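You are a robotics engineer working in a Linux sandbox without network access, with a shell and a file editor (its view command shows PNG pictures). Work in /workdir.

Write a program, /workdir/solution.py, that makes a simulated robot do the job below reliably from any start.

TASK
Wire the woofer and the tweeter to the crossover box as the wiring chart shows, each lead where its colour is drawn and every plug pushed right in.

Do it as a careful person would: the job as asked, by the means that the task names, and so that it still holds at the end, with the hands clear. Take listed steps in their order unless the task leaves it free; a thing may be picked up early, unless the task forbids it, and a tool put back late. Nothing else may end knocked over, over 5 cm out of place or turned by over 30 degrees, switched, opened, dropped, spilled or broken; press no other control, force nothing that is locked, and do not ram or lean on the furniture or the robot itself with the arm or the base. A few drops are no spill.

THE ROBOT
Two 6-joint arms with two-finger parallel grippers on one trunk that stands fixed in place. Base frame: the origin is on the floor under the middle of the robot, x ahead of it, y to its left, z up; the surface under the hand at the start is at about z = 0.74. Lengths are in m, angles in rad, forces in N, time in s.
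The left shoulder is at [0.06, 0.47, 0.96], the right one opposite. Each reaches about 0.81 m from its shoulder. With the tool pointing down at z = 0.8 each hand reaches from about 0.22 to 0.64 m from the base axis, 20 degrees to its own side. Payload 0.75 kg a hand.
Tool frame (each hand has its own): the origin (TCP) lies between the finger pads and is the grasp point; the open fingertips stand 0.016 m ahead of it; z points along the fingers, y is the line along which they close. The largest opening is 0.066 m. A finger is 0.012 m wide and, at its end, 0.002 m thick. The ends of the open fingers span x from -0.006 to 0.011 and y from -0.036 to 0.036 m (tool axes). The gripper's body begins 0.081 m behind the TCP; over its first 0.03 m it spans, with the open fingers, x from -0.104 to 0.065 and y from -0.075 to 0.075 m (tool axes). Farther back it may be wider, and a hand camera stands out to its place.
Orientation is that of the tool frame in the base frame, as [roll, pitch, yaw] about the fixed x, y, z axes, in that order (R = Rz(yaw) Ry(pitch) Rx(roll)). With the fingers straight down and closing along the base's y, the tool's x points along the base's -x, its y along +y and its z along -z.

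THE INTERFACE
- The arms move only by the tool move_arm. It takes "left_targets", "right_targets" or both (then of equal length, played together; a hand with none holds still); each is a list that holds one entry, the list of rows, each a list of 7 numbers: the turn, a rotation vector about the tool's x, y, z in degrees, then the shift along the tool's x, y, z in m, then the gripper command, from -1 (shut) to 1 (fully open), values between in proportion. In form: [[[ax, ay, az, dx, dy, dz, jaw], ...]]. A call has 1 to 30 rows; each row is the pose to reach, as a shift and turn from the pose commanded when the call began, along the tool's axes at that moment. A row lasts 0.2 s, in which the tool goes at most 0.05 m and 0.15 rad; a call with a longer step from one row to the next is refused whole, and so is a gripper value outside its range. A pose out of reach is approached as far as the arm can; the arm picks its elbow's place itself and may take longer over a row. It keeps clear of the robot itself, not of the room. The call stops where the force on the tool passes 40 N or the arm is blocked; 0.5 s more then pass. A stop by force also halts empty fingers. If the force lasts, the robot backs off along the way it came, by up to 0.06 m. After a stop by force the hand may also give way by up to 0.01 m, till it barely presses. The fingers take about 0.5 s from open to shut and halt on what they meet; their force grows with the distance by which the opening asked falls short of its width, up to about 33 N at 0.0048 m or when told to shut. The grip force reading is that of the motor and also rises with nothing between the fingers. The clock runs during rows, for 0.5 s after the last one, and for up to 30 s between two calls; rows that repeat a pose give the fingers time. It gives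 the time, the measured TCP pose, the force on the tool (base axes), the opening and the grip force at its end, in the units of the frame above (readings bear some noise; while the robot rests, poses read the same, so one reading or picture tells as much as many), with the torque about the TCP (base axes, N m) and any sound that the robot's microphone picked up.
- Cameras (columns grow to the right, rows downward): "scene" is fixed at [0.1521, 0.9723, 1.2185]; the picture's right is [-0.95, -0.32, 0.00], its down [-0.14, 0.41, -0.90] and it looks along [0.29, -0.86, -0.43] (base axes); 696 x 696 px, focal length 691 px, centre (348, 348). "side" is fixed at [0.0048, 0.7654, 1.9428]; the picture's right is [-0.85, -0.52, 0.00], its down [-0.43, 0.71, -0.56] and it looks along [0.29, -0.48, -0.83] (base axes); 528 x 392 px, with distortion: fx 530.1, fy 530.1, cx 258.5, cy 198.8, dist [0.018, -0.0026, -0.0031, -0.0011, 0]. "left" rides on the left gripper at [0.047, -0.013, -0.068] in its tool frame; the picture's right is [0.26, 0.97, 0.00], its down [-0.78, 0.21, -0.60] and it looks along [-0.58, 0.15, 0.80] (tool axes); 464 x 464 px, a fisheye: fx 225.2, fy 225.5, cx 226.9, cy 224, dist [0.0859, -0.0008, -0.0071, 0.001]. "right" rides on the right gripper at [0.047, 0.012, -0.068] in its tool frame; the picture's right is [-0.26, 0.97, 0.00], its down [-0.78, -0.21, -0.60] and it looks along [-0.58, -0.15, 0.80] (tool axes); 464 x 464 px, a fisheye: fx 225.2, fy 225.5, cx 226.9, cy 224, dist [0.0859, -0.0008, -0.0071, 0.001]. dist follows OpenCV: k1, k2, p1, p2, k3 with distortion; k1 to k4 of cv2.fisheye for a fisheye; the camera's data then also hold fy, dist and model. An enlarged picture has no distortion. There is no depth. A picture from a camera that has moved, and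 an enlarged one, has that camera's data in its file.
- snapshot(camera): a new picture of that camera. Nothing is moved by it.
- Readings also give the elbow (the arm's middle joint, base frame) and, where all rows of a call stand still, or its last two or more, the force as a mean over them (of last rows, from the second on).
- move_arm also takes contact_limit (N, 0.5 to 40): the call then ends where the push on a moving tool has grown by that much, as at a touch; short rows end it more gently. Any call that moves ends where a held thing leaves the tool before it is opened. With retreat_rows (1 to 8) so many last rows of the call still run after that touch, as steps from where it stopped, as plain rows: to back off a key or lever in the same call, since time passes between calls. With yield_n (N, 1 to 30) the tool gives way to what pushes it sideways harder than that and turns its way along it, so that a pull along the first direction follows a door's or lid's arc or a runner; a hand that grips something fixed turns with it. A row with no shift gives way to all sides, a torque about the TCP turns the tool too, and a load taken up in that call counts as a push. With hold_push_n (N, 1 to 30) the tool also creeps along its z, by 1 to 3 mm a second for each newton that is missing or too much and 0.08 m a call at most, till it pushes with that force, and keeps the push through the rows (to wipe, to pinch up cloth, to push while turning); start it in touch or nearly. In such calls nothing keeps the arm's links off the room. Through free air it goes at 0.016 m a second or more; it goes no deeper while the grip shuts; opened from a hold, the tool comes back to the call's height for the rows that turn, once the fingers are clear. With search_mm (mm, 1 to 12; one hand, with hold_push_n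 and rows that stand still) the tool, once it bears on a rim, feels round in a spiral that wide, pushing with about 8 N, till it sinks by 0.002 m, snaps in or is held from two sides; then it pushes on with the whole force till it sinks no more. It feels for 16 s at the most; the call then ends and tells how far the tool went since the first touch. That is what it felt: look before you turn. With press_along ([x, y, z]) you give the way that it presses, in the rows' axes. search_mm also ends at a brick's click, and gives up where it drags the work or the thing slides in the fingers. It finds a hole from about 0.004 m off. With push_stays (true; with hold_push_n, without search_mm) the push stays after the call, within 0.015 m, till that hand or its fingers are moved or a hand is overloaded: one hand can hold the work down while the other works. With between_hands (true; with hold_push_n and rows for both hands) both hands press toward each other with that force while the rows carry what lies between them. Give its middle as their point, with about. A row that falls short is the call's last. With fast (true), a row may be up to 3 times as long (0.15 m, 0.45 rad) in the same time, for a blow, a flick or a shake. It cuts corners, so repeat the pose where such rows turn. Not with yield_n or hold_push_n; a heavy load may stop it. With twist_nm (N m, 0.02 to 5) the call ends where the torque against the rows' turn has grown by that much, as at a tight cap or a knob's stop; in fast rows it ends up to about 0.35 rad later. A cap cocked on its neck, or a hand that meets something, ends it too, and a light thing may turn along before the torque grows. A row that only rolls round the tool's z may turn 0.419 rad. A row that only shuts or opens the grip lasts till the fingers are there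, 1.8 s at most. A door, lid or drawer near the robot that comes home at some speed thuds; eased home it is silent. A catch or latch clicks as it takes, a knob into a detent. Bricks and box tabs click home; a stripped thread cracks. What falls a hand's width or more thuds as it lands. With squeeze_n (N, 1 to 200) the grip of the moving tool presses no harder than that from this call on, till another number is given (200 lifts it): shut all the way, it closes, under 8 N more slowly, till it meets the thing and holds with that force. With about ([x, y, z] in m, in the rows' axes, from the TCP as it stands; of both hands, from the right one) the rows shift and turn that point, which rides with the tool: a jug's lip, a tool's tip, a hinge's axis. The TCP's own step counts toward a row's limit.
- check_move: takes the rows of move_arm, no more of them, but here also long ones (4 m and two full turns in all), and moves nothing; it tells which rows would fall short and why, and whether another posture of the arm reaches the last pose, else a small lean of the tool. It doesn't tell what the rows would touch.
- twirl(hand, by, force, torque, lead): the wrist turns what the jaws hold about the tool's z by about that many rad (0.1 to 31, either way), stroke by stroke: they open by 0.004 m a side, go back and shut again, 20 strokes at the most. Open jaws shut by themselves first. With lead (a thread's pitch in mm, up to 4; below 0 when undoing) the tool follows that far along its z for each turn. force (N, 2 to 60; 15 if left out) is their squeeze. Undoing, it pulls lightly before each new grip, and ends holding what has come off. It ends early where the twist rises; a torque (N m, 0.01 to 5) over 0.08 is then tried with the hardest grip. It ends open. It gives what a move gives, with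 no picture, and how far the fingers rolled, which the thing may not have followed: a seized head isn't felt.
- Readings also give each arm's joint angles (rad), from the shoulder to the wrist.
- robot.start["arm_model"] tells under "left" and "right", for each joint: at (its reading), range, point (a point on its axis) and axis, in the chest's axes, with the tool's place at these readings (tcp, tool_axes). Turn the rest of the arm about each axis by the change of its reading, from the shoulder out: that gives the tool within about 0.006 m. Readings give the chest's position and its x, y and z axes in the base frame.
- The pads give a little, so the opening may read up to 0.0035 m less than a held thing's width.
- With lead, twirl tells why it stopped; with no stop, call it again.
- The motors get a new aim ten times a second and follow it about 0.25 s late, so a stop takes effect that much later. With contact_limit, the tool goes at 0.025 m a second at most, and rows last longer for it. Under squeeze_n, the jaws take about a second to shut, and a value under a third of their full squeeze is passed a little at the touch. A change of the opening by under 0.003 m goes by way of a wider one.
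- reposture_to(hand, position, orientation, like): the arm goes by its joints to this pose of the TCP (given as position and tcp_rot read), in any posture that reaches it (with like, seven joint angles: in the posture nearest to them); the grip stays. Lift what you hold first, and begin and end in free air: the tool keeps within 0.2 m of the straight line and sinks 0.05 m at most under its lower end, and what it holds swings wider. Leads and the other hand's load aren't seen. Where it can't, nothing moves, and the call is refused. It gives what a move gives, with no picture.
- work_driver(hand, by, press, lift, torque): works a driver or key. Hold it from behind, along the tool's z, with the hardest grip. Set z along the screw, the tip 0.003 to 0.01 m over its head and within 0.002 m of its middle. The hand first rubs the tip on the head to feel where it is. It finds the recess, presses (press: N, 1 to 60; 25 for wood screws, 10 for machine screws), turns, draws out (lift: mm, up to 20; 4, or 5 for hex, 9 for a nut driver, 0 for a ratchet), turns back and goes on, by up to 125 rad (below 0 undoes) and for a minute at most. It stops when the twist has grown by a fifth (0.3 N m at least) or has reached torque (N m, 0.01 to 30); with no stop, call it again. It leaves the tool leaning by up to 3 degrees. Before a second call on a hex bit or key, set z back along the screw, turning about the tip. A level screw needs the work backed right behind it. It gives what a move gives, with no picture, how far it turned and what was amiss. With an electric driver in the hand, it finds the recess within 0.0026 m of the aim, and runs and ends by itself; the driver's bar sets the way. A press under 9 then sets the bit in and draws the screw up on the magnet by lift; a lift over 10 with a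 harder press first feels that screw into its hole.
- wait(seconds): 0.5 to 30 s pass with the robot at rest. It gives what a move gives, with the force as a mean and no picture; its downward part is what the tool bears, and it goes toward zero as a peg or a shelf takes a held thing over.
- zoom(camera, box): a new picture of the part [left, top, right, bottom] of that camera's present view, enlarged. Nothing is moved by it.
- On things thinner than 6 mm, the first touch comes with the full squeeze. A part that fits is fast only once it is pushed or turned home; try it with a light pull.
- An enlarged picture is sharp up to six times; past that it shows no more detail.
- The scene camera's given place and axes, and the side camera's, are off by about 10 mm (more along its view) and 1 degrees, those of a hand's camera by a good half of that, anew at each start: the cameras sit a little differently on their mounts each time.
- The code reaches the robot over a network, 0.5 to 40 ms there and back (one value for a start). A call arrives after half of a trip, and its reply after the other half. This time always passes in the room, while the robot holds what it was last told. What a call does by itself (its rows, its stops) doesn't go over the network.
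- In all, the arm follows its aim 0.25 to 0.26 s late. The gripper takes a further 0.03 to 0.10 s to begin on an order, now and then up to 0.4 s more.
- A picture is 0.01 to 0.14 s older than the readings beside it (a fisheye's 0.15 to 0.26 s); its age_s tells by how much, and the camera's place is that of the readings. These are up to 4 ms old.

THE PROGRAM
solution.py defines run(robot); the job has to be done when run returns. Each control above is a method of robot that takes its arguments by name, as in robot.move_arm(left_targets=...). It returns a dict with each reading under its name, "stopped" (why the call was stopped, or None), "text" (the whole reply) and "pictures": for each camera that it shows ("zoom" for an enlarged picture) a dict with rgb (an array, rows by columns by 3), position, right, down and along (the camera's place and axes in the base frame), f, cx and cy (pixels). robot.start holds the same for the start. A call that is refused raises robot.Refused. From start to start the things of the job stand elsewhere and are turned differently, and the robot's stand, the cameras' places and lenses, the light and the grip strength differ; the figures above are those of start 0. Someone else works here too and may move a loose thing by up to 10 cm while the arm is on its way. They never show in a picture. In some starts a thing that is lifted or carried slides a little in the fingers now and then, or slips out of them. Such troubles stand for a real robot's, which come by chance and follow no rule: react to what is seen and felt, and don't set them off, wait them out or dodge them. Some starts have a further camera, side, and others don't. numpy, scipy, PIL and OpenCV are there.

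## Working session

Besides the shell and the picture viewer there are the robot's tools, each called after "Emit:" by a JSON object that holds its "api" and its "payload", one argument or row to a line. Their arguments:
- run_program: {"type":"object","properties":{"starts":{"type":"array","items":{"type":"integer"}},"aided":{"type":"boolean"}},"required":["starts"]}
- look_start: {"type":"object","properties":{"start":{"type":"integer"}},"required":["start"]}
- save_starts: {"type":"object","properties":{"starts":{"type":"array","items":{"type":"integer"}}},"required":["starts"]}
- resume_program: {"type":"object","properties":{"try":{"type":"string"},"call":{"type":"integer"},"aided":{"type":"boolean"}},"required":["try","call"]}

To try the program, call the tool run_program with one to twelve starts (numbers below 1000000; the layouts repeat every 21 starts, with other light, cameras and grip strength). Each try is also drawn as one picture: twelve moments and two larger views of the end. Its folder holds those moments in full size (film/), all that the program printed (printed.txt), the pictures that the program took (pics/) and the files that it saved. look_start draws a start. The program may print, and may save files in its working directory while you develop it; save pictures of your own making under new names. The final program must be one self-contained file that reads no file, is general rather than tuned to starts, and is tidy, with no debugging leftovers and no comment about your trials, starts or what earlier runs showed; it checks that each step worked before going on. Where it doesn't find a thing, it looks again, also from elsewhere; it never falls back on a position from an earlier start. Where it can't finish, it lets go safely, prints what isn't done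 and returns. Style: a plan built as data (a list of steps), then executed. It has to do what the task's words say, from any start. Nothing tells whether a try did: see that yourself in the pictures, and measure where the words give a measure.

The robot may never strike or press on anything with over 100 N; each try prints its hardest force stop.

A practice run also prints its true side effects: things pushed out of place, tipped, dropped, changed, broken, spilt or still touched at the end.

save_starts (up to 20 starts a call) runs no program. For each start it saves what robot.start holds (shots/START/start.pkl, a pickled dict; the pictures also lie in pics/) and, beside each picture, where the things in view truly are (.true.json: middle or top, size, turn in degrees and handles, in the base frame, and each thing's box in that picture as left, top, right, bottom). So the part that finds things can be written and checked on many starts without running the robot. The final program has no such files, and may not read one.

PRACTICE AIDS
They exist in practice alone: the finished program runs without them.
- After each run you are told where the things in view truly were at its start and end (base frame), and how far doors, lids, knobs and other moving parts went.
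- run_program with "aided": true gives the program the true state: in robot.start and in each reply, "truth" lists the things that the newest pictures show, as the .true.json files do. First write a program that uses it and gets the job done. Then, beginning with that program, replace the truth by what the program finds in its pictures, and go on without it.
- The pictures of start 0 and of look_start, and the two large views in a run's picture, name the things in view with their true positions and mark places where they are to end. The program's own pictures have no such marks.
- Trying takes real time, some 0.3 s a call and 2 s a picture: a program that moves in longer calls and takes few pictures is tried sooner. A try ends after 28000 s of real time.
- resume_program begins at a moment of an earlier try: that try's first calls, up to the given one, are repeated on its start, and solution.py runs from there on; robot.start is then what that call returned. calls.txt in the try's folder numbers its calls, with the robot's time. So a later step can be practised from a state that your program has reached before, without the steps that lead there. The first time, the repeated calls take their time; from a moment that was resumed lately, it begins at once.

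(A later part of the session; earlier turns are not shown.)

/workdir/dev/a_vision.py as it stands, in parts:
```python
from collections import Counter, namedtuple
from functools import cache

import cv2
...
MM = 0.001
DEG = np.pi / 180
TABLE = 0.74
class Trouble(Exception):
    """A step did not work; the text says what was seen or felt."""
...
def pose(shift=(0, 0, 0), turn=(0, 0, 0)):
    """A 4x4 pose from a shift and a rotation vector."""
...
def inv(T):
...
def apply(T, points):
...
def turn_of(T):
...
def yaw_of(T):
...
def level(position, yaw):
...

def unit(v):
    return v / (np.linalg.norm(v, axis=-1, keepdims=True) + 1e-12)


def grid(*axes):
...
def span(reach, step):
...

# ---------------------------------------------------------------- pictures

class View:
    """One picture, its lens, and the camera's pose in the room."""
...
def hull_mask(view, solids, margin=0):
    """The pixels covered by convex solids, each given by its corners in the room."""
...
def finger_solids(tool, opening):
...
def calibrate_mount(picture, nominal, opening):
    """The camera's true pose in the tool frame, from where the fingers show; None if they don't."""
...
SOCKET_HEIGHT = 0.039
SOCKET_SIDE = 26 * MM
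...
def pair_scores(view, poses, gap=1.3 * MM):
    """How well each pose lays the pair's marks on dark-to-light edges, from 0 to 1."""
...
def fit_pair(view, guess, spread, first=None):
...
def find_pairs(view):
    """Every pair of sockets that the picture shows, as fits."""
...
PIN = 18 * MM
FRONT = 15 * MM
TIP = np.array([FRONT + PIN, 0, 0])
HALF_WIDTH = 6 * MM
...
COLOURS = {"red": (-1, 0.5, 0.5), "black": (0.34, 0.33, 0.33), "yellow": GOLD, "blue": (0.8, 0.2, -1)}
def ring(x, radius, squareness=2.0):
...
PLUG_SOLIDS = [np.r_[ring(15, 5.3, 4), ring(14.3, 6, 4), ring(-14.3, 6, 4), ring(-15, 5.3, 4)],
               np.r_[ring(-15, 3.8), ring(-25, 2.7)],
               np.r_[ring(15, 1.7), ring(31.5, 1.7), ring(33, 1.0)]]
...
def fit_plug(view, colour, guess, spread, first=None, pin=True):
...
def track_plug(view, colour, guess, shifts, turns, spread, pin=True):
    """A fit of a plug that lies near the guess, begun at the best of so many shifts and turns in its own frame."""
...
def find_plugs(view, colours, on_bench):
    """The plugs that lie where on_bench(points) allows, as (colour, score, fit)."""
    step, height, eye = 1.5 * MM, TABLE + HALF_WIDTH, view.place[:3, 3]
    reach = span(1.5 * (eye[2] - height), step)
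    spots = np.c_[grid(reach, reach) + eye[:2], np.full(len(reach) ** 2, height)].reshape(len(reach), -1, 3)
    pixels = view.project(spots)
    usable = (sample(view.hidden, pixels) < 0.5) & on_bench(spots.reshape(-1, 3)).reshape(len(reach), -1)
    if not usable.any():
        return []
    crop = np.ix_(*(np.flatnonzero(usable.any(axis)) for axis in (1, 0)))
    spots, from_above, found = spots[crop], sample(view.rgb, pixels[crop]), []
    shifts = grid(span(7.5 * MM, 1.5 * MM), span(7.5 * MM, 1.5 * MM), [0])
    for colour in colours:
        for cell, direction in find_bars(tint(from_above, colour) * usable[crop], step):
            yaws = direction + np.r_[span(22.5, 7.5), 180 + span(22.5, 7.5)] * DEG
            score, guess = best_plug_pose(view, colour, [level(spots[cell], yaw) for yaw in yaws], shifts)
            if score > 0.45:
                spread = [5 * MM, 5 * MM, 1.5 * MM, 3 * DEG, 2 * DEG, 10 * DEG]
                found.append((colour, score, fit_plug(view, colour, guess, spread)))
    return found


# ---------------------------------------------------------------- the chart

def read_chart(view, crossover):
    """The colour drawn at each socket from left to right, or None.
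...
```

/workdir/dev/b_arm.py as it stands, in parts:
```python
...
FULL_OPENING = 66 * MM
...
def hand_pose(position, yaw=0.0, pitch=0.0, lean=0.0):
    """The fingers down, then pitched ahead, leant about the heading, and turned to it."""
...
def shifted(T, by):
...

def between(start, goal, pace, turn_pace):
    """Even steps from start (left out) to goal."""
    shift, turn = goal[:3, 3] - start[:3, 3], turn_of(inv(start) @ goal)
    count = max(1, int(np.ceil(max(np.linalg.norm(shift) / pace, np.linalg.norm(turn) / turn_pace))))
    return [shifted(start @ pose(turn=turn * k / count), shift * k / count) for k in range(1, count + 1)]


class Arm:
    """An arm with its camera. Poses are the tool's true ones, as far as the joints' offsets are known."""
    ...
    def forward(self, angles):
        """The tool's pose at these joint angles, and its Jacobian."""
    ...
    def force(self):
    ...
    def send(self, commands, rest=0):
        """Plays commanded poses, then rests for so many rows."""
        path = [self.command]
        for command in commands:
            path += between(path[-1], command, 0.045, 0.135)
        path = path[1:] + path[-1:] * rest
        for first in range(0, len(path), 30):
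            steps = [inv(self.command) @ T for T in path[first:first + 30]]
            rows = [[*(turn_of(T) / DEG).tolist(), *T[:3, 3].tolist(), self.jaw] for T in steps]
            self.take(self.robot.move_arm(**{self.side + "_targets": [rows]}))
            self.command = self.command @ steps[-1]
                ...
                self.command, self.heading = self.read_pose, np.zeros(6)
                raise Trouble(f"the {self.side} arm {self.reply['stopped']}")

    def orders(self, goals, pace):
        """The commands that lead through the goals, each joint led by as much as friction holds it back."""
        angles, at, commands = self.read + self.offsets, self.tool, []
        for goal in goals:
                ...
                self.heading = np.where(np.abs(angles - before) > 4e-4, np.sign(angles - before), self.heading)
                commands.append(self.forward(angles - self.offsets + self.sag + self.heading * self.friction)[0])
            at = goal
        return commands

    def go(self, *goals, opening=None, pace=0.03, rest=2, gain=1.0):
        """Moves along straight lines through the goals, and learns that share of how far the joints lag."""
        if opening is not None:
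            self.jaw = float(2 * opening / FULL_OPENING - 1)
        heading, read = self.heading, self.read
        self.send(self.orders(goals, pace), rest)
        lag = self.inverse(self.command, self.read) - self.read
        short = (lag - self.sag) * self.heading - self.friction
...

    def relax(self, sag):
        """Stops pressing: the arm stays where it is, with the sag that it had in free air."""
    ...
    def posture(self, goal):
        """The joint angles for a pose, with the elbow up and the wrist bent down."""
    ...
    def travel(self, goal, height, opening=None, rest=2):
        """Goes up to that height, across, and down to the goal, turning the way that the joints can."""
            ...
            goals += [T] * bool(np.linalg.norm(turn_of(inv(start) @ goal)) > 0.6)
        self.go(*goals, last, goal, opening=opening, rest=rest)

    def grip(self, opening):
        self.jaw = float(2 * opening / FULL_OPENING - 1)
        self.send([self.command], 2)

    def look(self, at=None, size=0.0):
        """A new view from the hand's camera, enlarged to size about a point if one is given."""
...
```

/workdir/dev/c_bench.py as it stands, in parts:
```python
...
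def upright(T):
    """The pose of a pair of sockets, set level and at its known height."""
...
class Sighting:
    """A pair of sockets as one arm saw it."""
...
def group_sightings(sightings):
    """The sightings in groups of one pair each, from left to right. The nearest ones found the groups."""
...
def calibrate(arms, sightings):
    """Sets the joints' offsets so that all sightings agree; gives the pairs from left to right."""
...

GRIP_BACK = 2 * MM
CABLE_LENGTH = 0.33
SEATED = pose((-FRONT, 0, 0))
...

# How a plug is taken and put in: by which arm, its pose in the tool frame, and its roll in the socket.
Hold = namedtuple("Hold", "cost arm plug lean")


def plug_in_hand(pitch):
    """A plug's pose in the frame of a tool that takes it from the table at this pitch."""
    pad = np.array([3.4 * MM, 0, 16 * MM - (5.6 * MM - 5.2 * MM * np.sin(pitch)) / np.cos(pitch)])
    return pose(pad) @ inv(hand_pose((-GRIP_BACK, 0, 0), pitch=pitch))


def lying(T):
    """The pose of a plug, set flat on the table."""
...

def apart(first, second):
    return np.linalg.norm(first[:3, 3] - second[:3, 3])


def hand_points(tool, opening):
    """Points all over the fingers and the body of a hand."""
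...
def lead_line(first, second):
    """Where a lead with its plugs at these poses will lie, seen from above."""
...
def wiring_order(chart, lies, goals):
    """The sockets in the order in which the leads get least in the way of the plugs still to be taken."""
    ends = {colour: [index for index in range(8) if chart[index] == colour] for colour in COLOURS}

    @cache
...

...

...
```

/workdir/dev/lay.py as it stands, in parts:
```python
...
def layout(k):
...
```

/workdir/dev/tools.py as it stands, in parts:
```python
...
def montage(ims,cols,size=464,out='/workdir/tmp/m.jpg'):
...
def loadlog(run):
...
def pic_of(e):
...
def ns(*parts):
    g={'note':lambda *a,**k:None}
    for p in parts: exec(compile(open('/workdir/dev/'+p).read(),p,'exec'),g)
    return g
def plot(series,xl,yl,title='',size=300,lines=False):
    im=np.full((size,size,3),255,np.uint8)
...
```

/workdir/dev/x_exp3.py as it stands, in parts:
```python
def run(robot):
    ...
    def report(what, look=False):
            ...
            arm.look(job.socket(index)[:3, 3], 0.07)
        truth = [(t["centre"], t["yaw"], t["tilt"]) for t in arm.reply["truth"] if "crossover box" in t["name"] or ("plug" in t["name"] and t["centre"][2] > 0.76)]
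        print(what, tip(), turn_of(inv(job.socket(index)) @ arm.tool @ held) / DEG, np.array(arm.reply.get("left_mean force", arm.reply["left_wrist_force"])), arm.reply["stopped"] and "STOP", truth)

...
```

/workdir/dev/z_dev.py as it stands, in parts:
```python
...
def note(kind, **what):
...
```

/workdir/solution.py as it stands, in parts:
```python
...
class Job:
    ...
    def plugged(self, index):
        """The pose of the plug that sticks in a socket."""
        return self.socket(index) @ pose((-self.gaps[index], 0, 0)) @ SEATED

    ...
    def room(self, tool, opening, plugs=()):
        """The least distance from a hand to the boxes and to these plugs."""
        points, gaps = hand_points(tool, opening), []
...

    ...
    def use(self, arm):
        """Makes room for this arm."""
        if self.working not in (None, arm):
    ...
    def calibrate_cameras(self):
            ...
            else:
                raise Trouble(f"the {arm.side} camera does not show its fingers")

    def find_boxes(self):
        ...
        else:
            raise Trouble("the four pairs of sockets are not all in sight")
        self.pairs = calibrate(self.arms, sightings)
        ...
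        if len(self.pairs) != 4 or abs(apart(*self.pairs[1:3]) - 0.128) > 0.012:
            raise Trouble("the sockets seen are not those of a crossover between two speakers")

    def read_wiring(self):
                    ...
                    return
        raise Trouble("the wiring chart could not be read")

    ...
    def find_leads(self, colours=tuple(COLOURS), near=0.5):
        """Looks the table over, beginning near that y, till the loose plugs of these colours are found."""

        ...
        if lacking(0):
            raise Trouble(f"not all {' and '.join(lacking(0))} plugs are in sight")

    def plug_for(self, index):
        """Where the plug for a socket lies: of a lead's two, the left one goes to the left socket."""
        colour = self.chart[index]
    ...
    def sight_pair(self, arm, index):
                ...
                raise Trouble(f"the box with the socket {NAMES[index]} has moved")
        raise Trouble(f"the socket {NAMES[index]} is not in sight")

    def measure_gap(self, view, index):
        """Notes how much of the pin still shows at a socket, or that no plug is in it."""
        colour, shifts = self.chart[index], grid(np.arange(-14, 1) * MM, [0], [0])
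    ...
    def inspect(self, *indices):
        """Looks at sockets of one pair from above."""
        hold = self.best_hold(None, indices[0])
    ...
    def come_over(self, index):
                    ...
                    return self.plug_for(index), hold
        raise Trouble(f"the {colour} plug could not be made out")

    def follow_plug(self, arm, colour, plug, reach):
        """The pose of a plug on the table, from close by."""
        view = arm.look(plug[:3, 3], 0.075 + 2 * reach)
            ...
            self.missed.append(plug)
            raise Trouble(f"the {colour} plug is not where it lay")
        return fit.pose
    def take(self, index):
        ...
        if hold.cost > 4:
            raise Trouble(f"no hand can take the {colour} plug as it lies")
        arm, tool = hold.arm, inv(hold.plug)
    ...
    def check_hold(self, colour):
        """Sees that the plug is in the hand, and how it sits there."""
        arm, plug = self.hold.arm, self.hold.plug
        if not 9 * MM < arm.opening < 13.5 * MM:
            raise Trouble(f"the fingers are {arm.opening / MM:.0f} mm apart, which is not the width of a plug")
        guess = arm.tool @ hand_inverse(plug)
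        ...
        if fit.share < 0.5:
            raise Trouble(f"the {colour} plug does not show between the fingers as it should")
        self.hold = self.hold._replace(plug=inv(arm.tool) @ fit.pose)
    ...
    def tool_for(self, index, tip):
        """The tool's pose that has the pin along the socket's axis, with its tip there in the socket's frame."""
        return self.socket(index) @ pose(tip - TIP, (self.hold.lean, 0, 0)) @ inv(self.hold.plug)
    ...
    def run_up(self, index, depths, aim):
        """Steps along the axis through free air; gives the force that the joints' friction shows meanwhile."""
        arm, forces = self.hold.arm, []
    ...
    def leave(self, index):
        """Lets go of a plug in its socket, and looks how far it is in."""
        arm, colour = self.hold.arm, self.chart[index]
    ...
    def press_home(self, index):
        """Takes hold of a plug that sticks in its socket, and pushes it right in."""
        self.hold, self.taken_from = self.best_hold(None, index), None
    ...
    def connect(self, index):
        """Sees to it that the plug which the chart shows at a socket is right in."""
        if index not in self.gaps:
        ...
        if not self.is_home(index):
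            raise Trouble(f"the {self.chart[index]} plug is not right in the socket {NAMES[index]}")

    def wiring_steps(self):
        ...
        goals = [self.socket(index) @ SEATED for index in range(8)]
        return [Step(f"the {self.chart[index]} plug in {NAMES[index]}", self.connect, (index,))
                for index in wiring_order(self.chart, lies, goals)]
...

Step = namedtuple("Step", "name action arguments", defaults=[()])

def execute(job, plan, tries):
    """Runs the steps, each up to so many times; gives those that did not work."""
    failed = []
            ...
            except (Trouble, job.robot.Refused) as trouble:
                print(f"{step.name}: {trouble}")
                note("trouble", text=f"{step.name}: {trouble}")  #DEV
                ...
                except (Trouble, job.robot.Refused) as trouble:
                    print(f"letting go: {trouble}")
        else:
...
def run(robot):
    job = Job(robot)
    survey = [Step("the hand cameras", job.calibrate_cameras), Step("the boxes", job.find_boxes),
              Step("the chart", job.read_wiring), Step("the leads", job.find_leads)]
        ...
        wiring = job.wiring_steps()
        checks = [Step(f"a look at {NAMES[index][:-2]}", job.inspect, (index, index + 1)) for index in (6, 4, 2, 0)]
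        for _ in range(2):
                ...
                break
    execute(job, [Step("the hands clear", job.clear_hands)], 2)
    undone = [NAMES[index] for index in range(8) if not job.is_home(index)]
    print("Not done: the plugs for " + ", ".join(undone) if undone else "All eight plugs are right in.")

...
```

```bash
cd /workdir/dev; cat > t18.py <<'EOF'
from tools import *
for run in sys.argv[1:]:
    L=loadlog(run); print(run); seq=[]; heard=None
    for e in L:
        if e['kind']=='send':
            heard=e['reply'].get('heard')
            if heard and heard!='snap': print('   heard',e['call'],heard)
        if e['kind']=='step' and e['what']=='push': seq.append((e['call'],e['tip'][0]*1000,e['force'],heard))
        elif e['kind']=='fit' and seq:
            if any(s[3] for s in seq): print(' ',seq[0][0],' '.join(f"{'*' if h else ''}{t:.1f}/{-f[0]:.0f}" for c,t,f,h in seq[3:]))
            seq=[]
EOF
python3 t18.py 014_start0 014_start1 014_start6 014_start13
```

```text
014_start0
  53 6.5/4 8.0/2 10.5/3 11.9/5 13.9/8 14.1/11 15.4/11 *17.0/11 18.1/15 18.3/18
  89 5.9/3 8.2/3 11.0/3 12.8/6 13.1/7 15.4/7 *17.6/9 18.3/11 18.5/15
  245 6.2/3 8.8/2 10.5/3 11.5/5 12.2/6 13.0/8 13.4/11 14.1/13 16.0/12 *18.0/13 18.0/15
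  505 6.0/4 9.6/3 11.6/2 12.0/6 13.1/8 15.4/8 16.0/9 *17.5/9 18.1/15
  554 6.5/3 6.8/1 10.5/3 11.9/5 13.0/9 13.5/8 13.7/-0 13.6/11 15.5/13 *17.0/10 18.0/12 18.1/14
  595 6.4/4 8.1/-0 9.8/3 11.2/3 12.1/6 13.1/6 13.4/9 15.5/10 16.3/6 *17.6/7 18.0/14
  634 7.3/3 9.8/2 11.0/5 11.9/7 13.2/9 14.4/8 15.5/9 *16.1/9 17.4/14 17.4/16
  707 11.9/-1 13.1/11 13.6/2 16.8/11 17.6/12 18.5/13 18.7/1 20.9/13 22.6/14 24.3/13 *25.6/13 26.7/13 27.3/14
014_start1
  63 6.6/3 9.3/3 10.4/3 11.1/4 13.4/7 13.7/12 14.5/10 15.2/12 *17.3/12 17.7/20
  141 14.3/-1 14.4/12 14.5/1 14.8/17 15.0/6 15.8/18 *21.4/13 23.1/18 23.2/19
  176 5.7/3 7.4/2 10.4/4 12.0/5 12.8/9 13.1/11 13.7/13 14.6/11 *17.4/11 17.7/19
  395 5.9/3 7.5/2 8.5/3 11.0/4 12.5/6 12.8/6 13.2/8 13.9/11 14.2/3 14.9/13 *16.9/4 18.1/16 18.1/8 19.1/19 19.5/10 21.7/19 22.9/21
  440 6.1/4 10.3/2 11.2/4 11.9/6 12.1/-5 13.1/9 13.1/-1 14.0/13 13.9/4 *16.8/15 18.0/5 18.4/17
  480 5.6/3 7.9/3 10.5/3 11.6/6 11.9/6 12.6/10 13.0/12 12.9/15 13.4/15 13.8/17 14.1/20 15.0/20 15.9/20 *21.3/16 21.6/20
  523 6.0/4 8.4/3 11.0/4 11.8/5 12.4/9 12.9/12 13.3/15 13.6/17 14.8/17 *17.0/18 17.9/20 20.5/13 22.8/21
  614 6.7/3 8.7/2 9.5/3 10.0/3 11.2/6 12.3/-4 12.8/9 13.5/2 *17.5/11 17.4/13
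014_start6
  75 5.5/2 7.6/2 10.4/3 11.8/5 13.0/9 13.8/12 15.0/11 16.0/12 *17.2/12 18.2/16 18.3/20
  125 6.8/4 8.8/3 10.3/3 11.9/4 13.2/9 13.8/12 14.6/14 *17.0/14 18.2/15 18.4/18
  198 6.1/3 6.4/3 9.7/3 11.9/5 12.6/6 13.6/9 14.2/11 16.2/11 *18.1/13 18.3/18
  234 6.0/3 7.1/4 9.6/2 11.3/4 13.0/8 13.8/-1 16.2/10 *18.3/12 18.5/14
  395 6.6/4 9.0/3 11.2/4 11.5/2 13.2/9 13.8/8 13.9/11 15.9/11 *17.2/10 17.7/9 18.2/17
  433 8.1/4 10.6/4 11.4/6 11.8/6 12.6/9 13.6/4 13.6/12 14.8/11 *17.1/10 17.3/14
  573 5.5/3 5.8/4 8.4/3 10.2/1 12.0/6 13.2/9 13.6/3 13.7/3 14.7/2 15.0/-1 15.0/2 15.1/1 15.3/1 15.2/7 15.4/-0 16.0/-1 *16.3/0 16.1/3 16.4/-1 16.4/0 16.4/2 16.3/-2 16.3/-3 16.4/-4 17.3/0 17.3/-2 17.2/-4
  626 5.4/1 7.5/3 9.4/4 10.6/3 11.2/5 12.9/10 13.4/13 13.2/7 13.4/12 14.7/14 15.0/15 15.4/15 *16.8/17 17.6/19 17.6/11
014_start13
  61 5.3/3 8.6/2 10.7/4 11.0/5 12.1/7 12.8/10 13.3/11 *16.2/10 17.7/13 17.8/18
  97 6.3/2 8.2/3 9.2/2 11.4/4 12.3/7 13.3/4 13.6/11 15.1/10 16.1/11 *18.0/11 18.1/16
  271 6.4/2 7.5/2 9.1/3 11.2/4 12.7/7 12.7/1 16.1/8 *17.4/8 18.0/10 18.2/12
  324 5.9/4 6.8/-2 11.9/4 12.1/4 12.3/7 13.9/10 14.0/10 14.3/12 15.3/9 *17.0/10 18.4/13 18.5/5 18.7/20
  434 7.8/2 9.7/3 11.6/6 12.7/3 13.1/10 14.6/1 *15.6/10 17.1/11 17.5/16
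  504 6.1/3 7.1/3 8.9/5 10.6/4 11.6/6 12.3/9 12.9/7 13.1/11 13.2/10 13.4/12 13.6/13 15.3/12 *17.0/10 17.6/15
  547 5.1/3 7.7/2 10.3/3 11.1/6 12.3/9 12.8/13 13.2/8 *17.3/7 17.3/12
  586 5.4/3 7.1/3 9.3/3 11.1/5 11.6/6 12.4/9 14.4/10 *15.8/9 17.5/7 17.5/12
```

```bash
cd /workdir/dev; python3 lay.py; cat t16.py; cat > t17.py <<'EOF'
"""jumps of things between truths"""
from tools import *
for run in sys.argv[1:]:
    L=loadlog(run); last={}; print(run)
    for e in L:
        tr=e.get('truth') if e['kind'] in('look','send','end') else None
        if e['kind']=='step' and e['what']=='begin' and 'plug' in e['name']: print('   --',e['call'],e['name'])
        if not tr: continue
        for o in tr:
            n=o['name']
            if 'centre' not in o or 'plug' in n: continue
            p=np.array(o['centre'])
            if 'nut' in n: continue
            if n in last and np.linalg.norm(p-last[n][0])>0.02: print('  ',last[n][1],'->',e['call'],n,(last[n][0]*1000).round(),(p*1000).round())
            last[n]=p,e['call']
EOF
python3 t17.py 014_start13 014_start6| uniq | head -90
```

```text
10 KeyError('crossover')
"""reach and order on the layouts"""
from lay import *
from types import SimpleNamespace as S
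import time
g=ns('a_vision.py','b_arm.py','c_bench.py','d_job.py'); globals().update(g)
for k in range(21):
    try: pairs,loose,leads,box,T=layout(k)
    except KeyError: continue
    job=Job(S(start=pickle.load(open(f'/workdir/shots/{k}/start.pkl','rb'))))
    job.pairs=pairs; job.chart=('red','black','red','black','yellow','blue','blue','yellow')
    job.loose={c:[(1,p@pose((-.015,0,0))) for p in v] for c,v in loose.items()}
    if any(len(v)!=2 for v in loose.values()): print(k,'incomplete'); continue
    t=time.time(); order=[s.arguments[0] for s in job.wiring_steps()]; t1=time.time()-t
    lies=[job.plug_for(i) for i in range(8)]; out=''; t=time.time()
    for i in order:
        h=job.best_hold(lies[i],i); job.gaps[i]=0
        out+=f" {i}:{h.arm.side[0]}{np.arctan2(h.plug[2,0],-h.plug[0,0])/DEG:.0f}/{abs(h.lean)/DEG:.0f}({h.cost:.1f})"
    print(k,out,f'{t1:.1f} {(time.time()-t)/8:.2f}')
014_start13
   -- 41 the red plug in woofer +
   51 -> 52 red test lead [285. 229. 757.] [322. 270. 788.]
   52 -> 53 red test lead [322. 270. 788.] [350. 295. 789.]
   54 -> 55 red test lead [350. 295. 789.] [334. 289. 752.]
   -- 78 the black plug in woofer -
   87 -> 88 black test lead [326.  27. 756.] [377. 139. 783.]
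   87 -> 88 yellow test lead [341. -81. 744.] [356.  -2. 745.]
   90 -> 91 black test lead [396. 145. 784.] [377. 142. 753.]
   -- 158 the black plug in woofer -
   -- 202 the black plug in woofer -
   -- 248 the red plug in LOW +
   261 -> 262 red test lead [359. 292. 767.] [379. 205. 809.]
   264 -> 265 red test lead [398. 201. 813.] [385. 206. 775.]
   -- 288 the black plug in LOW -
   -- 301 the black plug in LOW -
   314 -> 315 black test lead [398. 154. 765.] [405. 139. 782.]
   317 -> 318 black test lead [416. 138. 781.] [395. 150. 762.]
   -- 388 the black plug in LOW -
   -- 414 the blue plug in tweeter +
   424 -> 425 blue test lead [ 260. -125.  755.] [ 308. -162.  783.]
   425 -> 426 blue test lead [ 308. -162.  783.] [ 334. -167.  785.]
   427 -> 428 blue test lead [ 334. -167.  785.] [ 315. -164.  753.]
   -- 450 the yellow plug in HIGH +
   -- 467 the yellow plug in HIGH +
   -- 481 the yellow plug in HIGH +
   494 -> 495 yellow test lead [365.   5. 750.] [356. -28. 784.]
   497 -> 498 yellow test lead [373. -25. 783.] [363. -23. 750.]
   -- 525 the yellow plug in tweeter -
   537 -> 538 yellow test lead [380. -32. 761.] [ 397. -135.  777.]
   537 -> 538 blue test lead [ 345. -172.  754.] [ 356. -208.  754.]
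   538 -> 539 yellow test lead [ 397. -135.  777.] [ 417. -139.  782.]
   540 -> 541 yellow test lead [ 417. -139.  781.] [ 389. -125.  756.]
   -- 563 the blue plug in HIGH -
   576 -> 577 blue test lead [ 365. -194.  765.] [ 375. -136.  783.]
   579 -> 580 blue test lead [ 391. -127.  785.] [ 376. -133.  759.]
   -- 612 the red plug in woofer +
   -- 612 the black plug in woofer -
   -- 650 the black plug in woofer -
   -- 693 the black plug in woofer -
   -- 734 the red plug in LOW +
   -- 734 the black plug in LOW -
   -- 734 the blue plug in tweeter +
   -- 734 the yellow plug in HIGH +
   -- 734 the yellow plug in tweeter -
   -- 734 the blue plug in HIGH -
014_start6
   -- 55 the red plug in woofer +
   65 -> 66 red test lead [356. 296. 759.] [379. 385. 784.]
   66 -> 67 red test lead [379. 385. 784.] [403. 399. 785.]
   68 -> 69 red test lead [403. 399. 785.] [387. 394. 752.]
   -- 106 the black plug in woofer -
   115 -> 116 black test lead [364. 239. 756.] [385. 302. 782.]
   116 -> 117 black test lead [385. 302. 782.] [407. 309. 781.]
   118 -> 119 black test lead [407. 309. 781.] [390. 306. 752.]
   -- 179 the red plug in LOW +
   188 -> 189 red test lead [412. 401. 763.] [435. 321. 788.]
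   189 -> 190 red test lead [435. 321. 788.] [455. 315. 790.]
   191 -> 192 red test lead [455. 315. 790.] [438. 323. 759.]
   -- 215 the black plug in LOW -
   224 -> 225 black test lead [412. 309. 764.] [434. 268. 797.]
   227 -> 228 black test lead [451. 264. 794.] [438. 271. 759.]
   -- 290 the black plug in LOW -
   -- 332 the black plug in LOW -
   -- 376 the yellow plug in HIGH +
   385 -> 386 yellow test lead [368.  14. 759.] [395.  62. 784.]
   386 -> 387 yellow test lead [395.  62. 784.] [420.  75. 781.]
   388 -> 389 yellow test lead [420.  75. 781.] [402.  70. 750.]
   -- 413 the blue plug in tweeter +
   423 -> 424 blue test lead [ 369. -144.  755.] [ 385. -111.  799.]
   424 -> 425 blue test lead [ 385. -111.  799.] [417. -91. 793.]
   426 -> 427 blue test lead [417. -91. 793.] [405. -82. 751.]
   -- 450 the blue plug in HIGH -
   461 -> 462 blue test lead [430. -80. 763.] [437. -23. 793.]
   464 -> 465 blue test lead [454. -18. 794.] [440. -31. 760.]
   477 -> 478 blue test lead [440. -30. 756.] [457. -15. 793.]
   479 -> 480 blue test lead [457. -15. 793.] [441. -28. 759.]
   491 -> 492 blue test lead [440. -30. 758.] [456. -14. 800.]
   493 -> 494 blue test lead [456. -14. 800.] [439. -34. 759.]
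   505 -> 506 blue test lead [442. -27. 758.] [456. -17. 796.]
   507 -> 508 blue test lead [456. -17. 796.] [440. -28. 760.]
   518 -> 519 blue test lead [439. -31. 755.] [454. -17. 794.]
   520 -> 521 blue test lead [454. -17. 793.] [444. -27. 759.]
   531 -> 532 blue test lead [441. -28. 758.] [448. -28. 782.]
   544 -> 545 blue test lead [443. -26. 761.] [444. -33. 781.]
   550 -> 551 blue test lead [436. -33. 791.] [430. -74. 756.]
   -- 554 the blue plug in HIGH -
   563 -> 564 blue test lead [431. -79. 763.] [438. -24. 795.]
   566 -> 567 blue test lead [453. -18. 793.] [442. -29. 760.]
   -- 607 the yellow plug in tweeter -
```

View /workdir/tmp/m.jpg

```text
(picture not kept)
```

```bash
cd /workdir/dev; cat > t19.py <<'EOF'
from tools import *
g=ns('a_vision.py'); globals().update(g)
rows=[];F=[]; det=[]
for run in sys.argv[1:]:
    L=loadlog(run)
    for i,e in enumerate(L):
        if e['kind']=='send': ls=e
        if e['kind']=='look': look=e
        if e['kind']=='go':
            nx=L[i+1]
            if nx['kind']=='step' and nx['what']=='push': continue
            if run=='014_start0' and e['side']=='right' and 360<=e['call']<=729: continue
            if run=='014_start6' and e['side']=='right' and e['call']>=515: continue
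            r=ls['reply']; f=r.get(e['side']+'_mean force',r[e['side']+'_wrist_force'])
            rows.append((*(e['sag']*1000),*f,ls['n'],e['call'],int(run.split('start')[1]),e['goal'][2,3],e['side']=='left'))
        if e['kind']=='plugs':
            for c,s,T,sh in e['found']:
                d=[(np.linalg.norm(np.array(o['centre'][:2])-apply(T,(0.004,0,0))[:2]),abs((o['yaw']+90-yaw_of(T)/DEG+180)%360-180),o['centre'][2]) for o in look['truth'] if o['name']==c+' plug']
                d=min(d,default=(1,0,0))
                det.append((s,sh,d[0]<0.016 and min(d[1],180-d[1])<20,c=='black',d[1]>90))
R=np.array(rows)
for side in (0,1):
    for p in (0,1,5,50,95,99,100): print(side,p,np.percentile(R[R[:,-1]==side,:9],p,axis=0).round(1))
print(R[(np.abs(R[:,:6]).max(1)>38)|(np.abs(R[:,8])>9)].round(2)[:40])
D=np.array(det,float)
ims=[plot([(D[m&(D[:,2]==0),0],D[m&(D[:,2]==0),1]),(D[m&(D[:,2]==1),0],D[m&(D[:,2]==1),1]),(D[m&(D[:,2]==1)&(D[:,4]==1),0],D[m&(D[:,2]==1)&(D[:,4]==1),1])],(0.4,1.2),(0,1),'score .4-1.2 vs share 0-1; red false, blue true, green flipped',500) for m in (D[:,3]==1,D[:,3]==0)]
montage(ims,2,500)
EOF
python3 t19.py 014_start0 014_start1 014_start6 014_start13
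```

```text
0 0 [-11.5 -34.7 -24.2 -34.9 -26.7 -31.   -8.8  -9.8  -3.5]
0 1 [ -8.2 -29.3 -18.5 -29.4 -20.3 -23.5  -8.4  -9.6  -3.3]
0 5 [ -3.8 -24.  -14.4 -23.5 -12.3 -10.3  -7.5  -9.   -3. ]
0 50 [ 0.3 -7.2 -1.1 -6.7 -0.6  2.3 -2.4 -2.2  0.5]
0 95 [11.7 16.9 12.4  3.1  7.5 17.   4.4  3.9  1.9]
0 99 [17.9 36.8 32.3 12.7 12.8 27.4  7.4  8.6  5.8]
0 100 [20.  40.6 43.1 19.4 14.6 34.6  9.9 10.9  8.8]
1 0 [-22.1 -54.3 -58.  -35.8 -17.6 -19.8 -19.5  -8.8 -13.2]
1 1 [ -7.7 -27.1 -17.4 -21.4 -15.5 -15.5 -10.9  -5.9  -3.4]
1 5 [ -5.  -23.2  -9.4 -12.8 -11.8 -11.5  -6.3  -4.   -3. ]
1 50 [-0.5 -9.9  1.8  1.  -3.5 -0.8 -0.9  0.6  0.8]
1 95 [ 3.4 10.5 11.7 13.7  9.5 12.5  5.   5.3  2.4]
1 99 [10.7 26.3 15.5 17.1 17.4 18.1  6.9  6.7 22. ]
1 100 [25.9 61.4 26.6 22.9 29.3 40.   9.  16.9 37.2]
[[ 10.57  40.59 -16.7  -22.07   6.76  10.36   0.27   0.56  -3.28   6.   819.     0.     0.97   0.  ]
 [  0.9  -54.33   8.5   -7.2  -12.08  -0.86   4.16  -6.73 -13.24   6.   349.     1.     0.81   1.  ]
 [  3.2   15.64  -5.46   4.33   8.36   3.7   -7.2    3.4   17.2    4.   354.     1.     0.78   1.  ]
 [ -1.9    7.79  -1.51   0.52 -14.86  12.36 -17.13  16.11  19.73   5.   360.     1.     0.76   1.  ]
 [ -4.9   19.43   0.24  -5.23  -7.15  12.45 -19.17  16.94  23.82   6.   370.     1.     0.76   1.  ]
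 [ -7.23  25.54   0.15   3.68 -12.86   1.32 -19.36  16.8   26.2    7.   586.     1.     0.76   1.  ]
 [  0.21   0.06  -1.35   1.37  -7.24   6.82 -11.17  12.36  13.89   5.   596.     1.     0.76   1.  ]
 [  5.4    2.38   4.7   10.27  -6.03  -6.29  -6.52  10.59  19.84   5.   598.     1.     0.76   1.  ]
 [ 13.63   0.45   1.35  10.77   0.37 -12.97   1.16   6.18  11.19   4.   600.     1.     0.76   1.  ]
 [  3.15  -2.57  10.21 -35.76   1.54  40.     0.96  -0.13   1.02  10.    19.     6.     0.88   1.  ]
 [  1.26 -27.4   43.1   -4.78 -26.71   5.31  -7.27  -8.68  -0.09   4.   463.     6.     0.87   0.  ]
 [ -1.39 -23.31  42.13  -4.17 -16.42  -1.87  -2.79  -3.38   0.74   6.   492.     6.     0.87   0.  ]
 [ -0.18  12.82 -57.98  -2.46  29.3   -0.47  -0.9    0.6    0.67  24.   292.    13.     0.87   1.  ]
 [  8.24  -4.76  10.63   7.7    1.01  -5.21   6.7   -2.15  12.12   4.   310.    13.     0.76   1.  ]
 [ -4.04  10.46  -1.76  -5.93 -16.07   1.41  -5.92   2.25  14.5    7.   456.    13.     0.78   1.  ]
 [-11.11  26.56   8.79  -4.32 -11.77   5.63 -13.49   6.71  21.63   8.   458.    13.     0.76   1.  ]
 [-16.38  40.2   20.53  -0.28 -10.11   5.03 -12.81   4.4   25.24   6.   460.    13.     0.76   1.  ]
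 [-22.13  58.83  19.57   8.06   3.09  11.53   0.29  -8.77  31.48   5.   462.    13.     0.76   1.  ]
 [  1.65  15.05  -8.4    1.9  -12.51   0.55  -9.8    5.21  18.82   8.   470.    13.     0.78   1.  ]
 [ -6.86  31.03  -3.62   5.75 -10.68  -0.66 -19.52  14.31  24.57   8.   472.    13.     0.76   1.  ]
 [-13.9   45.52   1.6    9.53 -12.06  -1.63  -8.84   1.65  29.33   5.   474.    13.     0.76   1.  ]
 [-18.39  61.36   4.32   7.4   -7.71   7.08 -10.83   0.8   37.22   5.   476.    13.     0.76   1.  ]
 [ -5.87  14.53  -1.73   2.24 -11.69   6.99 -12.25  10.41  15.47   6.   486.    13.     0.76   1.  ]
 [ -7.87  29.05   2.08   9.93 -11.59  -5.83 -14.12   9.37  22.71   5.   488.    13.     0.76   1.  ]
 [ -7.05  44.17  -2.83  15.75   4.99 -13.66  -7.26   3.15  28.28   5.   490.    13.     0.76   1.  ]
 [ 25.9   16.76   3.65 -26.39  -1.29  39.88   3.71  -0.81   0.17  22.   526.    13.     0.97   1.  ]]
```

View /workdir/tmp/m.jpg

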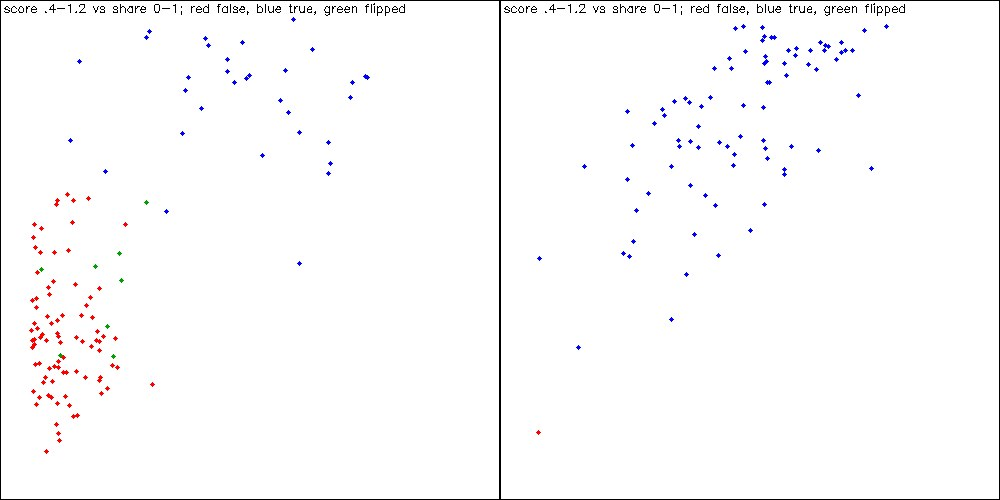

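```bash
cd /workdir/dev; cat > t20.py <<'EOF'
"""gap fits again on logged views"""
from tools import *
g=ns('a_vision.py','b_arm.py','c_bench.py'); globals().update(g)
chart=('red','black','red','black','yellow','blue','blue','yellow')
out=[]
for run in sys.argv[1:]:
    L=loadlog(run)
    for i,e in enumerate(L):
        if e['kind']=='look': look=e
        if e['kind']=='fit' and e['what']=='pair': pair=e['pose']
        if e['kind']=='fit' and e['what']=='gap':
            idx=e['index']; sock=pair@pose((0,SOCKET_SIDE*(1-2*(idx%2)),0))
            v=View(pic_of(look),look['tool']@look['mount']); v.hidden+=hull_mask(v,finger_solids(look['tool'],look['opening']),1)
            v.hidden+=hull_mask(v,[apply(sock,ring(0,12.5))])
            fit=track_plug(v,chart[idx],sock@SEATED,grid(np.arange(-14,2)*MM,[0],[0]),grid(span(30*DEG,10*DEG),[0],[0]),[10*MM,0.4*MM,0.4*MM,20*DEG,1.5*DEG,1.5*DEG],pin=False)
            box=[o for o in look['truth'] if o['name']==('woofer box','crossover box','crossover box','tweeter box')[idx//2]]
            pl=[o for o in look['truth'] if o['name']==chart[idx]+' plug' and abs(o['centre'][1]-sock[1,3])<0.02 and o['centre'][2]>0.77]
            tg=np.nan
            if box and pl:
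                B=level(box[0]['centre'],(box[0]['yaw']+90)*DEG); tg=-(apply(inv(B),pl[0]['centre'])[0]+0.075+0.011)*1000
            out.append((idx,-fit.change[0]*1000,fit.share,tg,e['call'],int(run.split('start')[1]),np.sqrt(fit.covariance[0,0])*1000))
O=np.array(out)
for c in COLOURS:
    m=np.array([chart[int(i)]==c for i in O[:,0]]); print(c,m.sum(),'gap pct',np.percentile(O[m,1],[0,10,50,90,100]),'share',np.percentile(O[m,2],[0,10,50,90]),'true',np.nanpercentile(O[m,3],[0,50,100]))
print(O[(np.abs(O[:,1])>0.7)|(O[:,2]<0.65)])
EOF
python3 t20.py 014_start0 014_start1 014_start6 014_start13
```

```text
red 28 gap pct [-0.21 -0.12  0.06  0.71  4.7 ] share [0.82 0.86 0.96 0.99] true [-1.    0.43  4.45]
black 77 gap pct [-0.14 -0.03  0.14  0.29  0.56] share [0.04 0.81 0.87 0.92] true [-0.    0.    1.15]
yellow 24 gap pct [-0.18 -0.1   0.04  0.18  0.4 ] share [0.74 0.9  0.97 1.  ] true [-0.33  0.    0.67]
blue 25 gap pct [-0.17 -0.09  0.05  0.51  6.31] share [0.75 0.84 0.96 0.99] true [-0.41  0.5   5.59]
[[  5.     6.31   0.98   5.59 699.     0.     0.28]
 [  2.     4.7    0.96   4.45 134.     1.     0.21]
 [  2.     0.76   0.87  -0.57 157.     1.     0.55]
 [  3.    -0.04   0.04    nan 550.     1.    10.  ]
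 [  2.     0.84   0.98   0.45 688.     1.     0.22]]
```

```bash
cd /workdir/dev; mkdir -p old; cp a_vision.py b_arm.py c_bench.py d_job.py old/; python3 - <<'EOF'
import re
def sub(path,a,b):
    s=open(path).read(); assert s.count(a)==1,(path,a,s.count(a)); open(path,'w').write(s.replace(a,b))
sub('a_vision.py','from collections import Counter, namedtuple\n','from collections import Counter, namedtuple\nfrom dataclasses import dataclass\n')
sub('a_vision.py','''                found.append((colour, score, fit_plug(view, colour, guess, spread)))''','''                fit = fit_plug(view, colour, guess, spread)
                found.append((colour, 0.6 * score + 0.4 * fit.share, fit))''')
sub('b_arm.py','''                raise Trouble(f"the {self.side} arm {self.reply['stopped']}")
''','''                raise Trouble(f"the {self.side} arm {self.reply['stopped']}")
            if "out of reach" in self.reply["text"]:
                self.command = self.forward(self.read + self.sag + self.heading * self.friction)[0]
                raise Trouble(f"the {self.side} arm fell short")
''')
sub('b_arm.py','''                commands.append(self.forward(angles - self.offsets + self.sag + self.heading * self.friction)[0])
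''','''                led = angles - self.offsets + self.sag + self.heading * self.friction
                commands.append(self.forward(np.clip(led, *(self.limits + (0.03, -0.03)).T))[0])
''')
sub('b_arm.py','''    def go(self, *goals, opening=None, pace=0.03, rest=2, gain=1.0):
        """Moves along straight lines through the goals, and learns that share of how far the joints lag."""
        if opening is not None:
            self.jaw = float(2 * opening / FULL_OPENING - 1)
        heading, read = self.heading, self.read
        self.send(self.orders(goals, pace), rest)
''','''    def go(self, *goals, opening=None, pace=0.03, rest=2, gain=1.0, free=True):
        """Moves along straight lines through the goals, and learns that share of how far the joints lag."""
        if opening is not None:
            self.jaw = jaw_for(opening)
        heading, read = self.heading, self.read
        self.send(self.orders(goals, pace), rest)
        if free and abs(self.force[2]) > 13:
            what = "bears on something" if self.force[2] > 0 else "is held down"
            self.relax(self.sag)
            raise Trouble(f"the {self.side} hand {what}")
''')
sub('b_arm.py','''        self.go(*goals, last, goal, opening=opening, rest=rest)

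    def grip(self, opening):
        self.jaw = float(2 * opening / FULL_OPENING - 1)
''','''        goals.append(last)
        if apart(start, last) > 0.1 and goal[2, 3] < height - 0.02:
            self.go(*goals, opening=opening, rest=1)
            goals = []
        self.go(*goals, goal, opening=opening, rest=rest)

    def grip(self, opening):
        self.jaw = jaw_for(opening)
''')
sub('b_arm.py','''def between(start''','''def drawn_up(tool, height):
    """The tool, drawn back along its fingers till it is that much higher."""
    return tool @ pose((0, 0, height / tool[2, 2]))


def jaw_for(opening):
    return float(min(1, 2 * opening / FULL_OPENING - 1))


def between(start''')
sub('c_bench.py','''def apart(first, second):
    return np.linalg.norm(first[:3, 3] - second[:3, 3])


''','')
sub('a_vision.py','''def unit(v):''','''def apart(first, second):
    return np.linalg.norm(first[:3, 3] - second[:3, 3])


def unit(v):''')
sub('c_bench.py','''GRIP_BACK = 2 * MM
''','')
sub('c_bench.py','''# How a plug is taken and put in: by which arm, its pose in the tool frame, and its roll in the socket.
Hold = namedtuple("Hold", "cost arm plug lean")


def plug_in_hand(pitch):
    """A plug's pose in the frame of a tool that takes it from the table at this pitch."""
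    pad = np.array([3.4 * MM, 0, 16 * MM - (5.6 * MM - 5.2 * MM * np.sin(pitch)) / np.cos(pitch)])
    return pose(pad) @ inv(hand_pose((-GRIP_BACK, 0, 0), pitch=pitch))
''','''
@dataclass
class Hold:
    """How the plug for a socket is held: its pose in the tool frame as taken and as last seen, and its roll in the socket."""
    cost: float
    arm: Arm
    index: int
    taken: np.ndarray
    lean: float = 0.0

    def __post_init__(self):
        self.plug = self.taken


def plug_in_hand(pitch, back=2 * MM):
    """A plug's pose in the frame of a tool that takes it from the table at this pitch, so far behind its middle."""
    pad = np.array([3.4 * MM, 0, 16 * MM - (5.6 * MM - 5.2 * MM * np.sin(pitch)) / np.cos(pitch)])
    return pose(pad) @ inv(hand_pose((-back, 0, 0), pitch=pitch))


def squared_up(plug):
    """A plug's pose in the tool frame once the shut fingers have set it straight."""
    return pose(plug[:3, 3] * [1, 0, 1]) @ inv(hand_pose((0, 0, 0), pitch=np.arctan2(plug[2, 0], -plug[0, 0])))
''')
EOF
cat > d_job.py <<'EOF'


# ---------------------------------------------------------------- the job

CLEAR = TABLE + 0.125
AJAR = 24 * MM
NAMES = [box + pole for box in ("woofer", "LOW", "HIGH", "tweeter") for pole in (" +", " -")]
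HALF_FRONTS = (0.08, 0.066, 0.066, 0.08)
BOX_TOP = 0.05
RIGHT_IN = 1.1 * MM
LIKELY = 0.58
AIMS = MM * np.array([[0, 0.4], [0, 2.2], [0, -1.4], [2, 0.4], [-2, 0.4], [0, 4], [0, -3.2]])
PATIENCE = 3000


class Job:
    """What is known of the bench, and the things that the robot does there. Sockets count from 0 at the left."""

    def __init__(self, robot):
        self.robot = robot
        self.arms = [Arm(robot, "left"), Arm(robot, "right")]
        self.working = None
        self.hold = None
        self.pairs = []
        self.chart = None
        self.loose = {colour: [] for colour in COLOURS}  # (score, pose) of the plugs on the table, the surest first
        self.missed = []  # where a plug was thought to lie and did not
        self.gaps = {}  # for each socket with a plug in it, how much of the pin shows
        self.fumbles = Counter()
        self.grips_tried = Counter()

    # ------------------------------------------------------------ the bench as known

    @property
    def time(self):
        return max(arm.reply["t"] for arm in self.arms)

    def socket(self, index):
        return self.pairs[index // 2] @ pose((0, SOCKET_SIDE * (1 - 2 * (index % 2)), 0))

    def plugged(self, index):
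        """The pose of the plug that sticks in a socket."""
        return self.socket(index) @ pose((-self.gaps[index], 0, 0)) @ SEATED

    def plugged_solids(self):
        return [apply(self.plugged(index), solid * [1.05, 1.3, 1.3]) for index in self.gaps for solid in PLUG_SOLIDS[:2]]

    def is_home(self, index):
        return self.gaps.get(index, PIN) < RIGHT_IN

    def open_sockets(self, colour):
        return [index for index in range(8) if self.chart[index] == colour and index not in self.gaps]

    def ends(self, colour):
        """The poses of a lead's plugs, as far as they are known."""
        return ([self.plugged(index) for index in self.gaps if self.chart[index] == colour]
                + [plug for score, plug in self.loose[colour] if score >= LIKELY])

    def on_bench(self, points, margin=2 * MM):
        """Which points lie on the open table, at least so far before the boxes."""
        free = (np.abs(points[:, 1]) < 0.65) & (points[:, 0] > 0.15)
        for pair in self.pairs:
            local = apply(inv(pair), points)
            free &= (local[:, 0] < -margin) | (np.abs(local[:, 1]) > 0.11 + margin)
        return free & (points[:, 0] < max(pair[0, 3] for pair in self.pairs) + 0.06)

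    def room(self, tool, opening, plugs=()):
        """The least distance from a hand to the boxes and to these plugs."""
        points, gaps = hand_points(tool, opening), []
        for pair, half in zip(self.pairs, HALF_FRONTS):
            x, y, z = apply(inv(pair), points).T
            gaps.append(np.max([-x, np.abs(y) - half, z - BOX_TOP], 0).min())
        for plug in plugs:
            x, y, z = apply(inv(plug), points).T
            gaps.append(np.linalg.norm([x - np.clip(x, -0.022, FRONT), y, z], axis=0).min() - HALF_WIDTH)
        return min(gaps)

    # ------------------------------------------------------------ choosing holds and places

    def taking_cost(self, arm, plug, in_hand):
        """How hard it is for an arm to get at a plug on the table like this."""
        tool = plug @ inv(in_hand)
        others = [other for colour in COLOURS for other in self.ends(colour) if other is not plug]
        cramped = np.clip(1 - self.room(tool, AJAR, others) / (4 * MM), 0, 2)
        return max(arm.strain(drawn_up(tool, height)) for height in (0, 0.08)) + 2 * cramped ** 2

    def socket_holds(self, index):
        """For each arm and pitch, the easiest way to put a plug into a socket."""
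        holds = []
        for arm in self.arms:
            for pitch in np.array([16, 21, 26, 31, 37]) * DEG:
                in_hand, choices = plug_in_hand(pitch), []
                for lean in np.array([0, 10, 20]) * DEG * -arm.outward:
                    seated = self.socket(index) @ pose((5 * MM, 0, 0), (lean, 0, 0)) @ SEATED @ inv(in_hand)
                    strain = max(arm.strain(shifted(seated, by)) for by in ((0, 0, 0), (-0.02, 0, 0.075)))
                    choices.append(Hold(strain + 1.2 * pitch ** 2 + 2 * lean ** 2, arm, index, in_hand, lean))
                holds.append(easiest(choices))
        return holds

    def best_hold(self, plug, holds):
        """Of these holds, the easiest when the plug has first to be taken from where it lies."""
        return easiest([Hold(hold.cost + self.taking_cost(hold.arm, plug, hold.taken), hold.arm, hold.index, hold.taken, hold.lean)
                        for hold in holds if hold.cost < easiest(holds).cost + 2])

    def moving_hold(self, plug, index):
        """A hold on the barrel, the sleeve or the cable behind it by which to move a plug; each time another one."""
        holds = {}
        for back in np.array([2, 10, 20, 34]) * MM:
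            holds[back] = easiest([Hold(self.taking_cost(arm, plug, plug_in_hand(pitch, back)) + pitch ** 2,
                                        arm, index, plug_in_hand(pitch, back))
                                   for arm in self.arms for pitch in np.array([8, 16, 26, 37]) * DEG])
        back = min(holds, key=lambda back: holds[back].cost + 15 * back + 0.7 * self.grips_tried[index, back])
        self.grips_tried[index, back] += 1
        return holds[back]

    def free_spot(self, hold):
        """A place near by to lay the plug in the hand, clear of the other leads and handy for its socket."""
        colour, here = self.chart[hold.index], (hold.arm.tool @ hold.plug)[:3, 3]
        lines = [lead_line(*self.ends(other)) for other in COLOURS if other != colour and len(self.ends(other)) == 2]
        side = 1 if hold.index == self.chart.index(colour) else -1

        def awkwardness(spot):
            cost = 4 * np.linalg.norm(spot[:2, 3] - here[:2])
            cost += sum(np.exp(-(np.linalg.norm(line - spot[:2, 3], axis=1).min() / 0.03) ** 2) for line in lines)
            for twin in self.ends(colour):
                cost += 30 * (max(0, apart(spot, twin) - 0.25) + max(0, 0.04 - side * (spot[1, 3] - twin[1, 3])))
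            return cost + self.taking_cost(hold.arm, spot, hold.taken)

        places = np.c_[here[:2] + grid(np.arange(-4, 2) * 0.03, span(0.15, 0.03)), np.full(66, TABLE + HALF_WIDTH)]
        spots = [level(place, yaw) for place in places[self.on_bench(places, 0.08)] for yaw in span(20 * DEG, 20 * DEG)]
        if not spots:
            raise Trouble(f"there is no place to lay the {colour} plug")
        holds = self.socket_holds(hold.index)
        ranked = sorted(((awkwardness(spot), spot) for spot in spots), key=lambda entry: entry[0])[:90]
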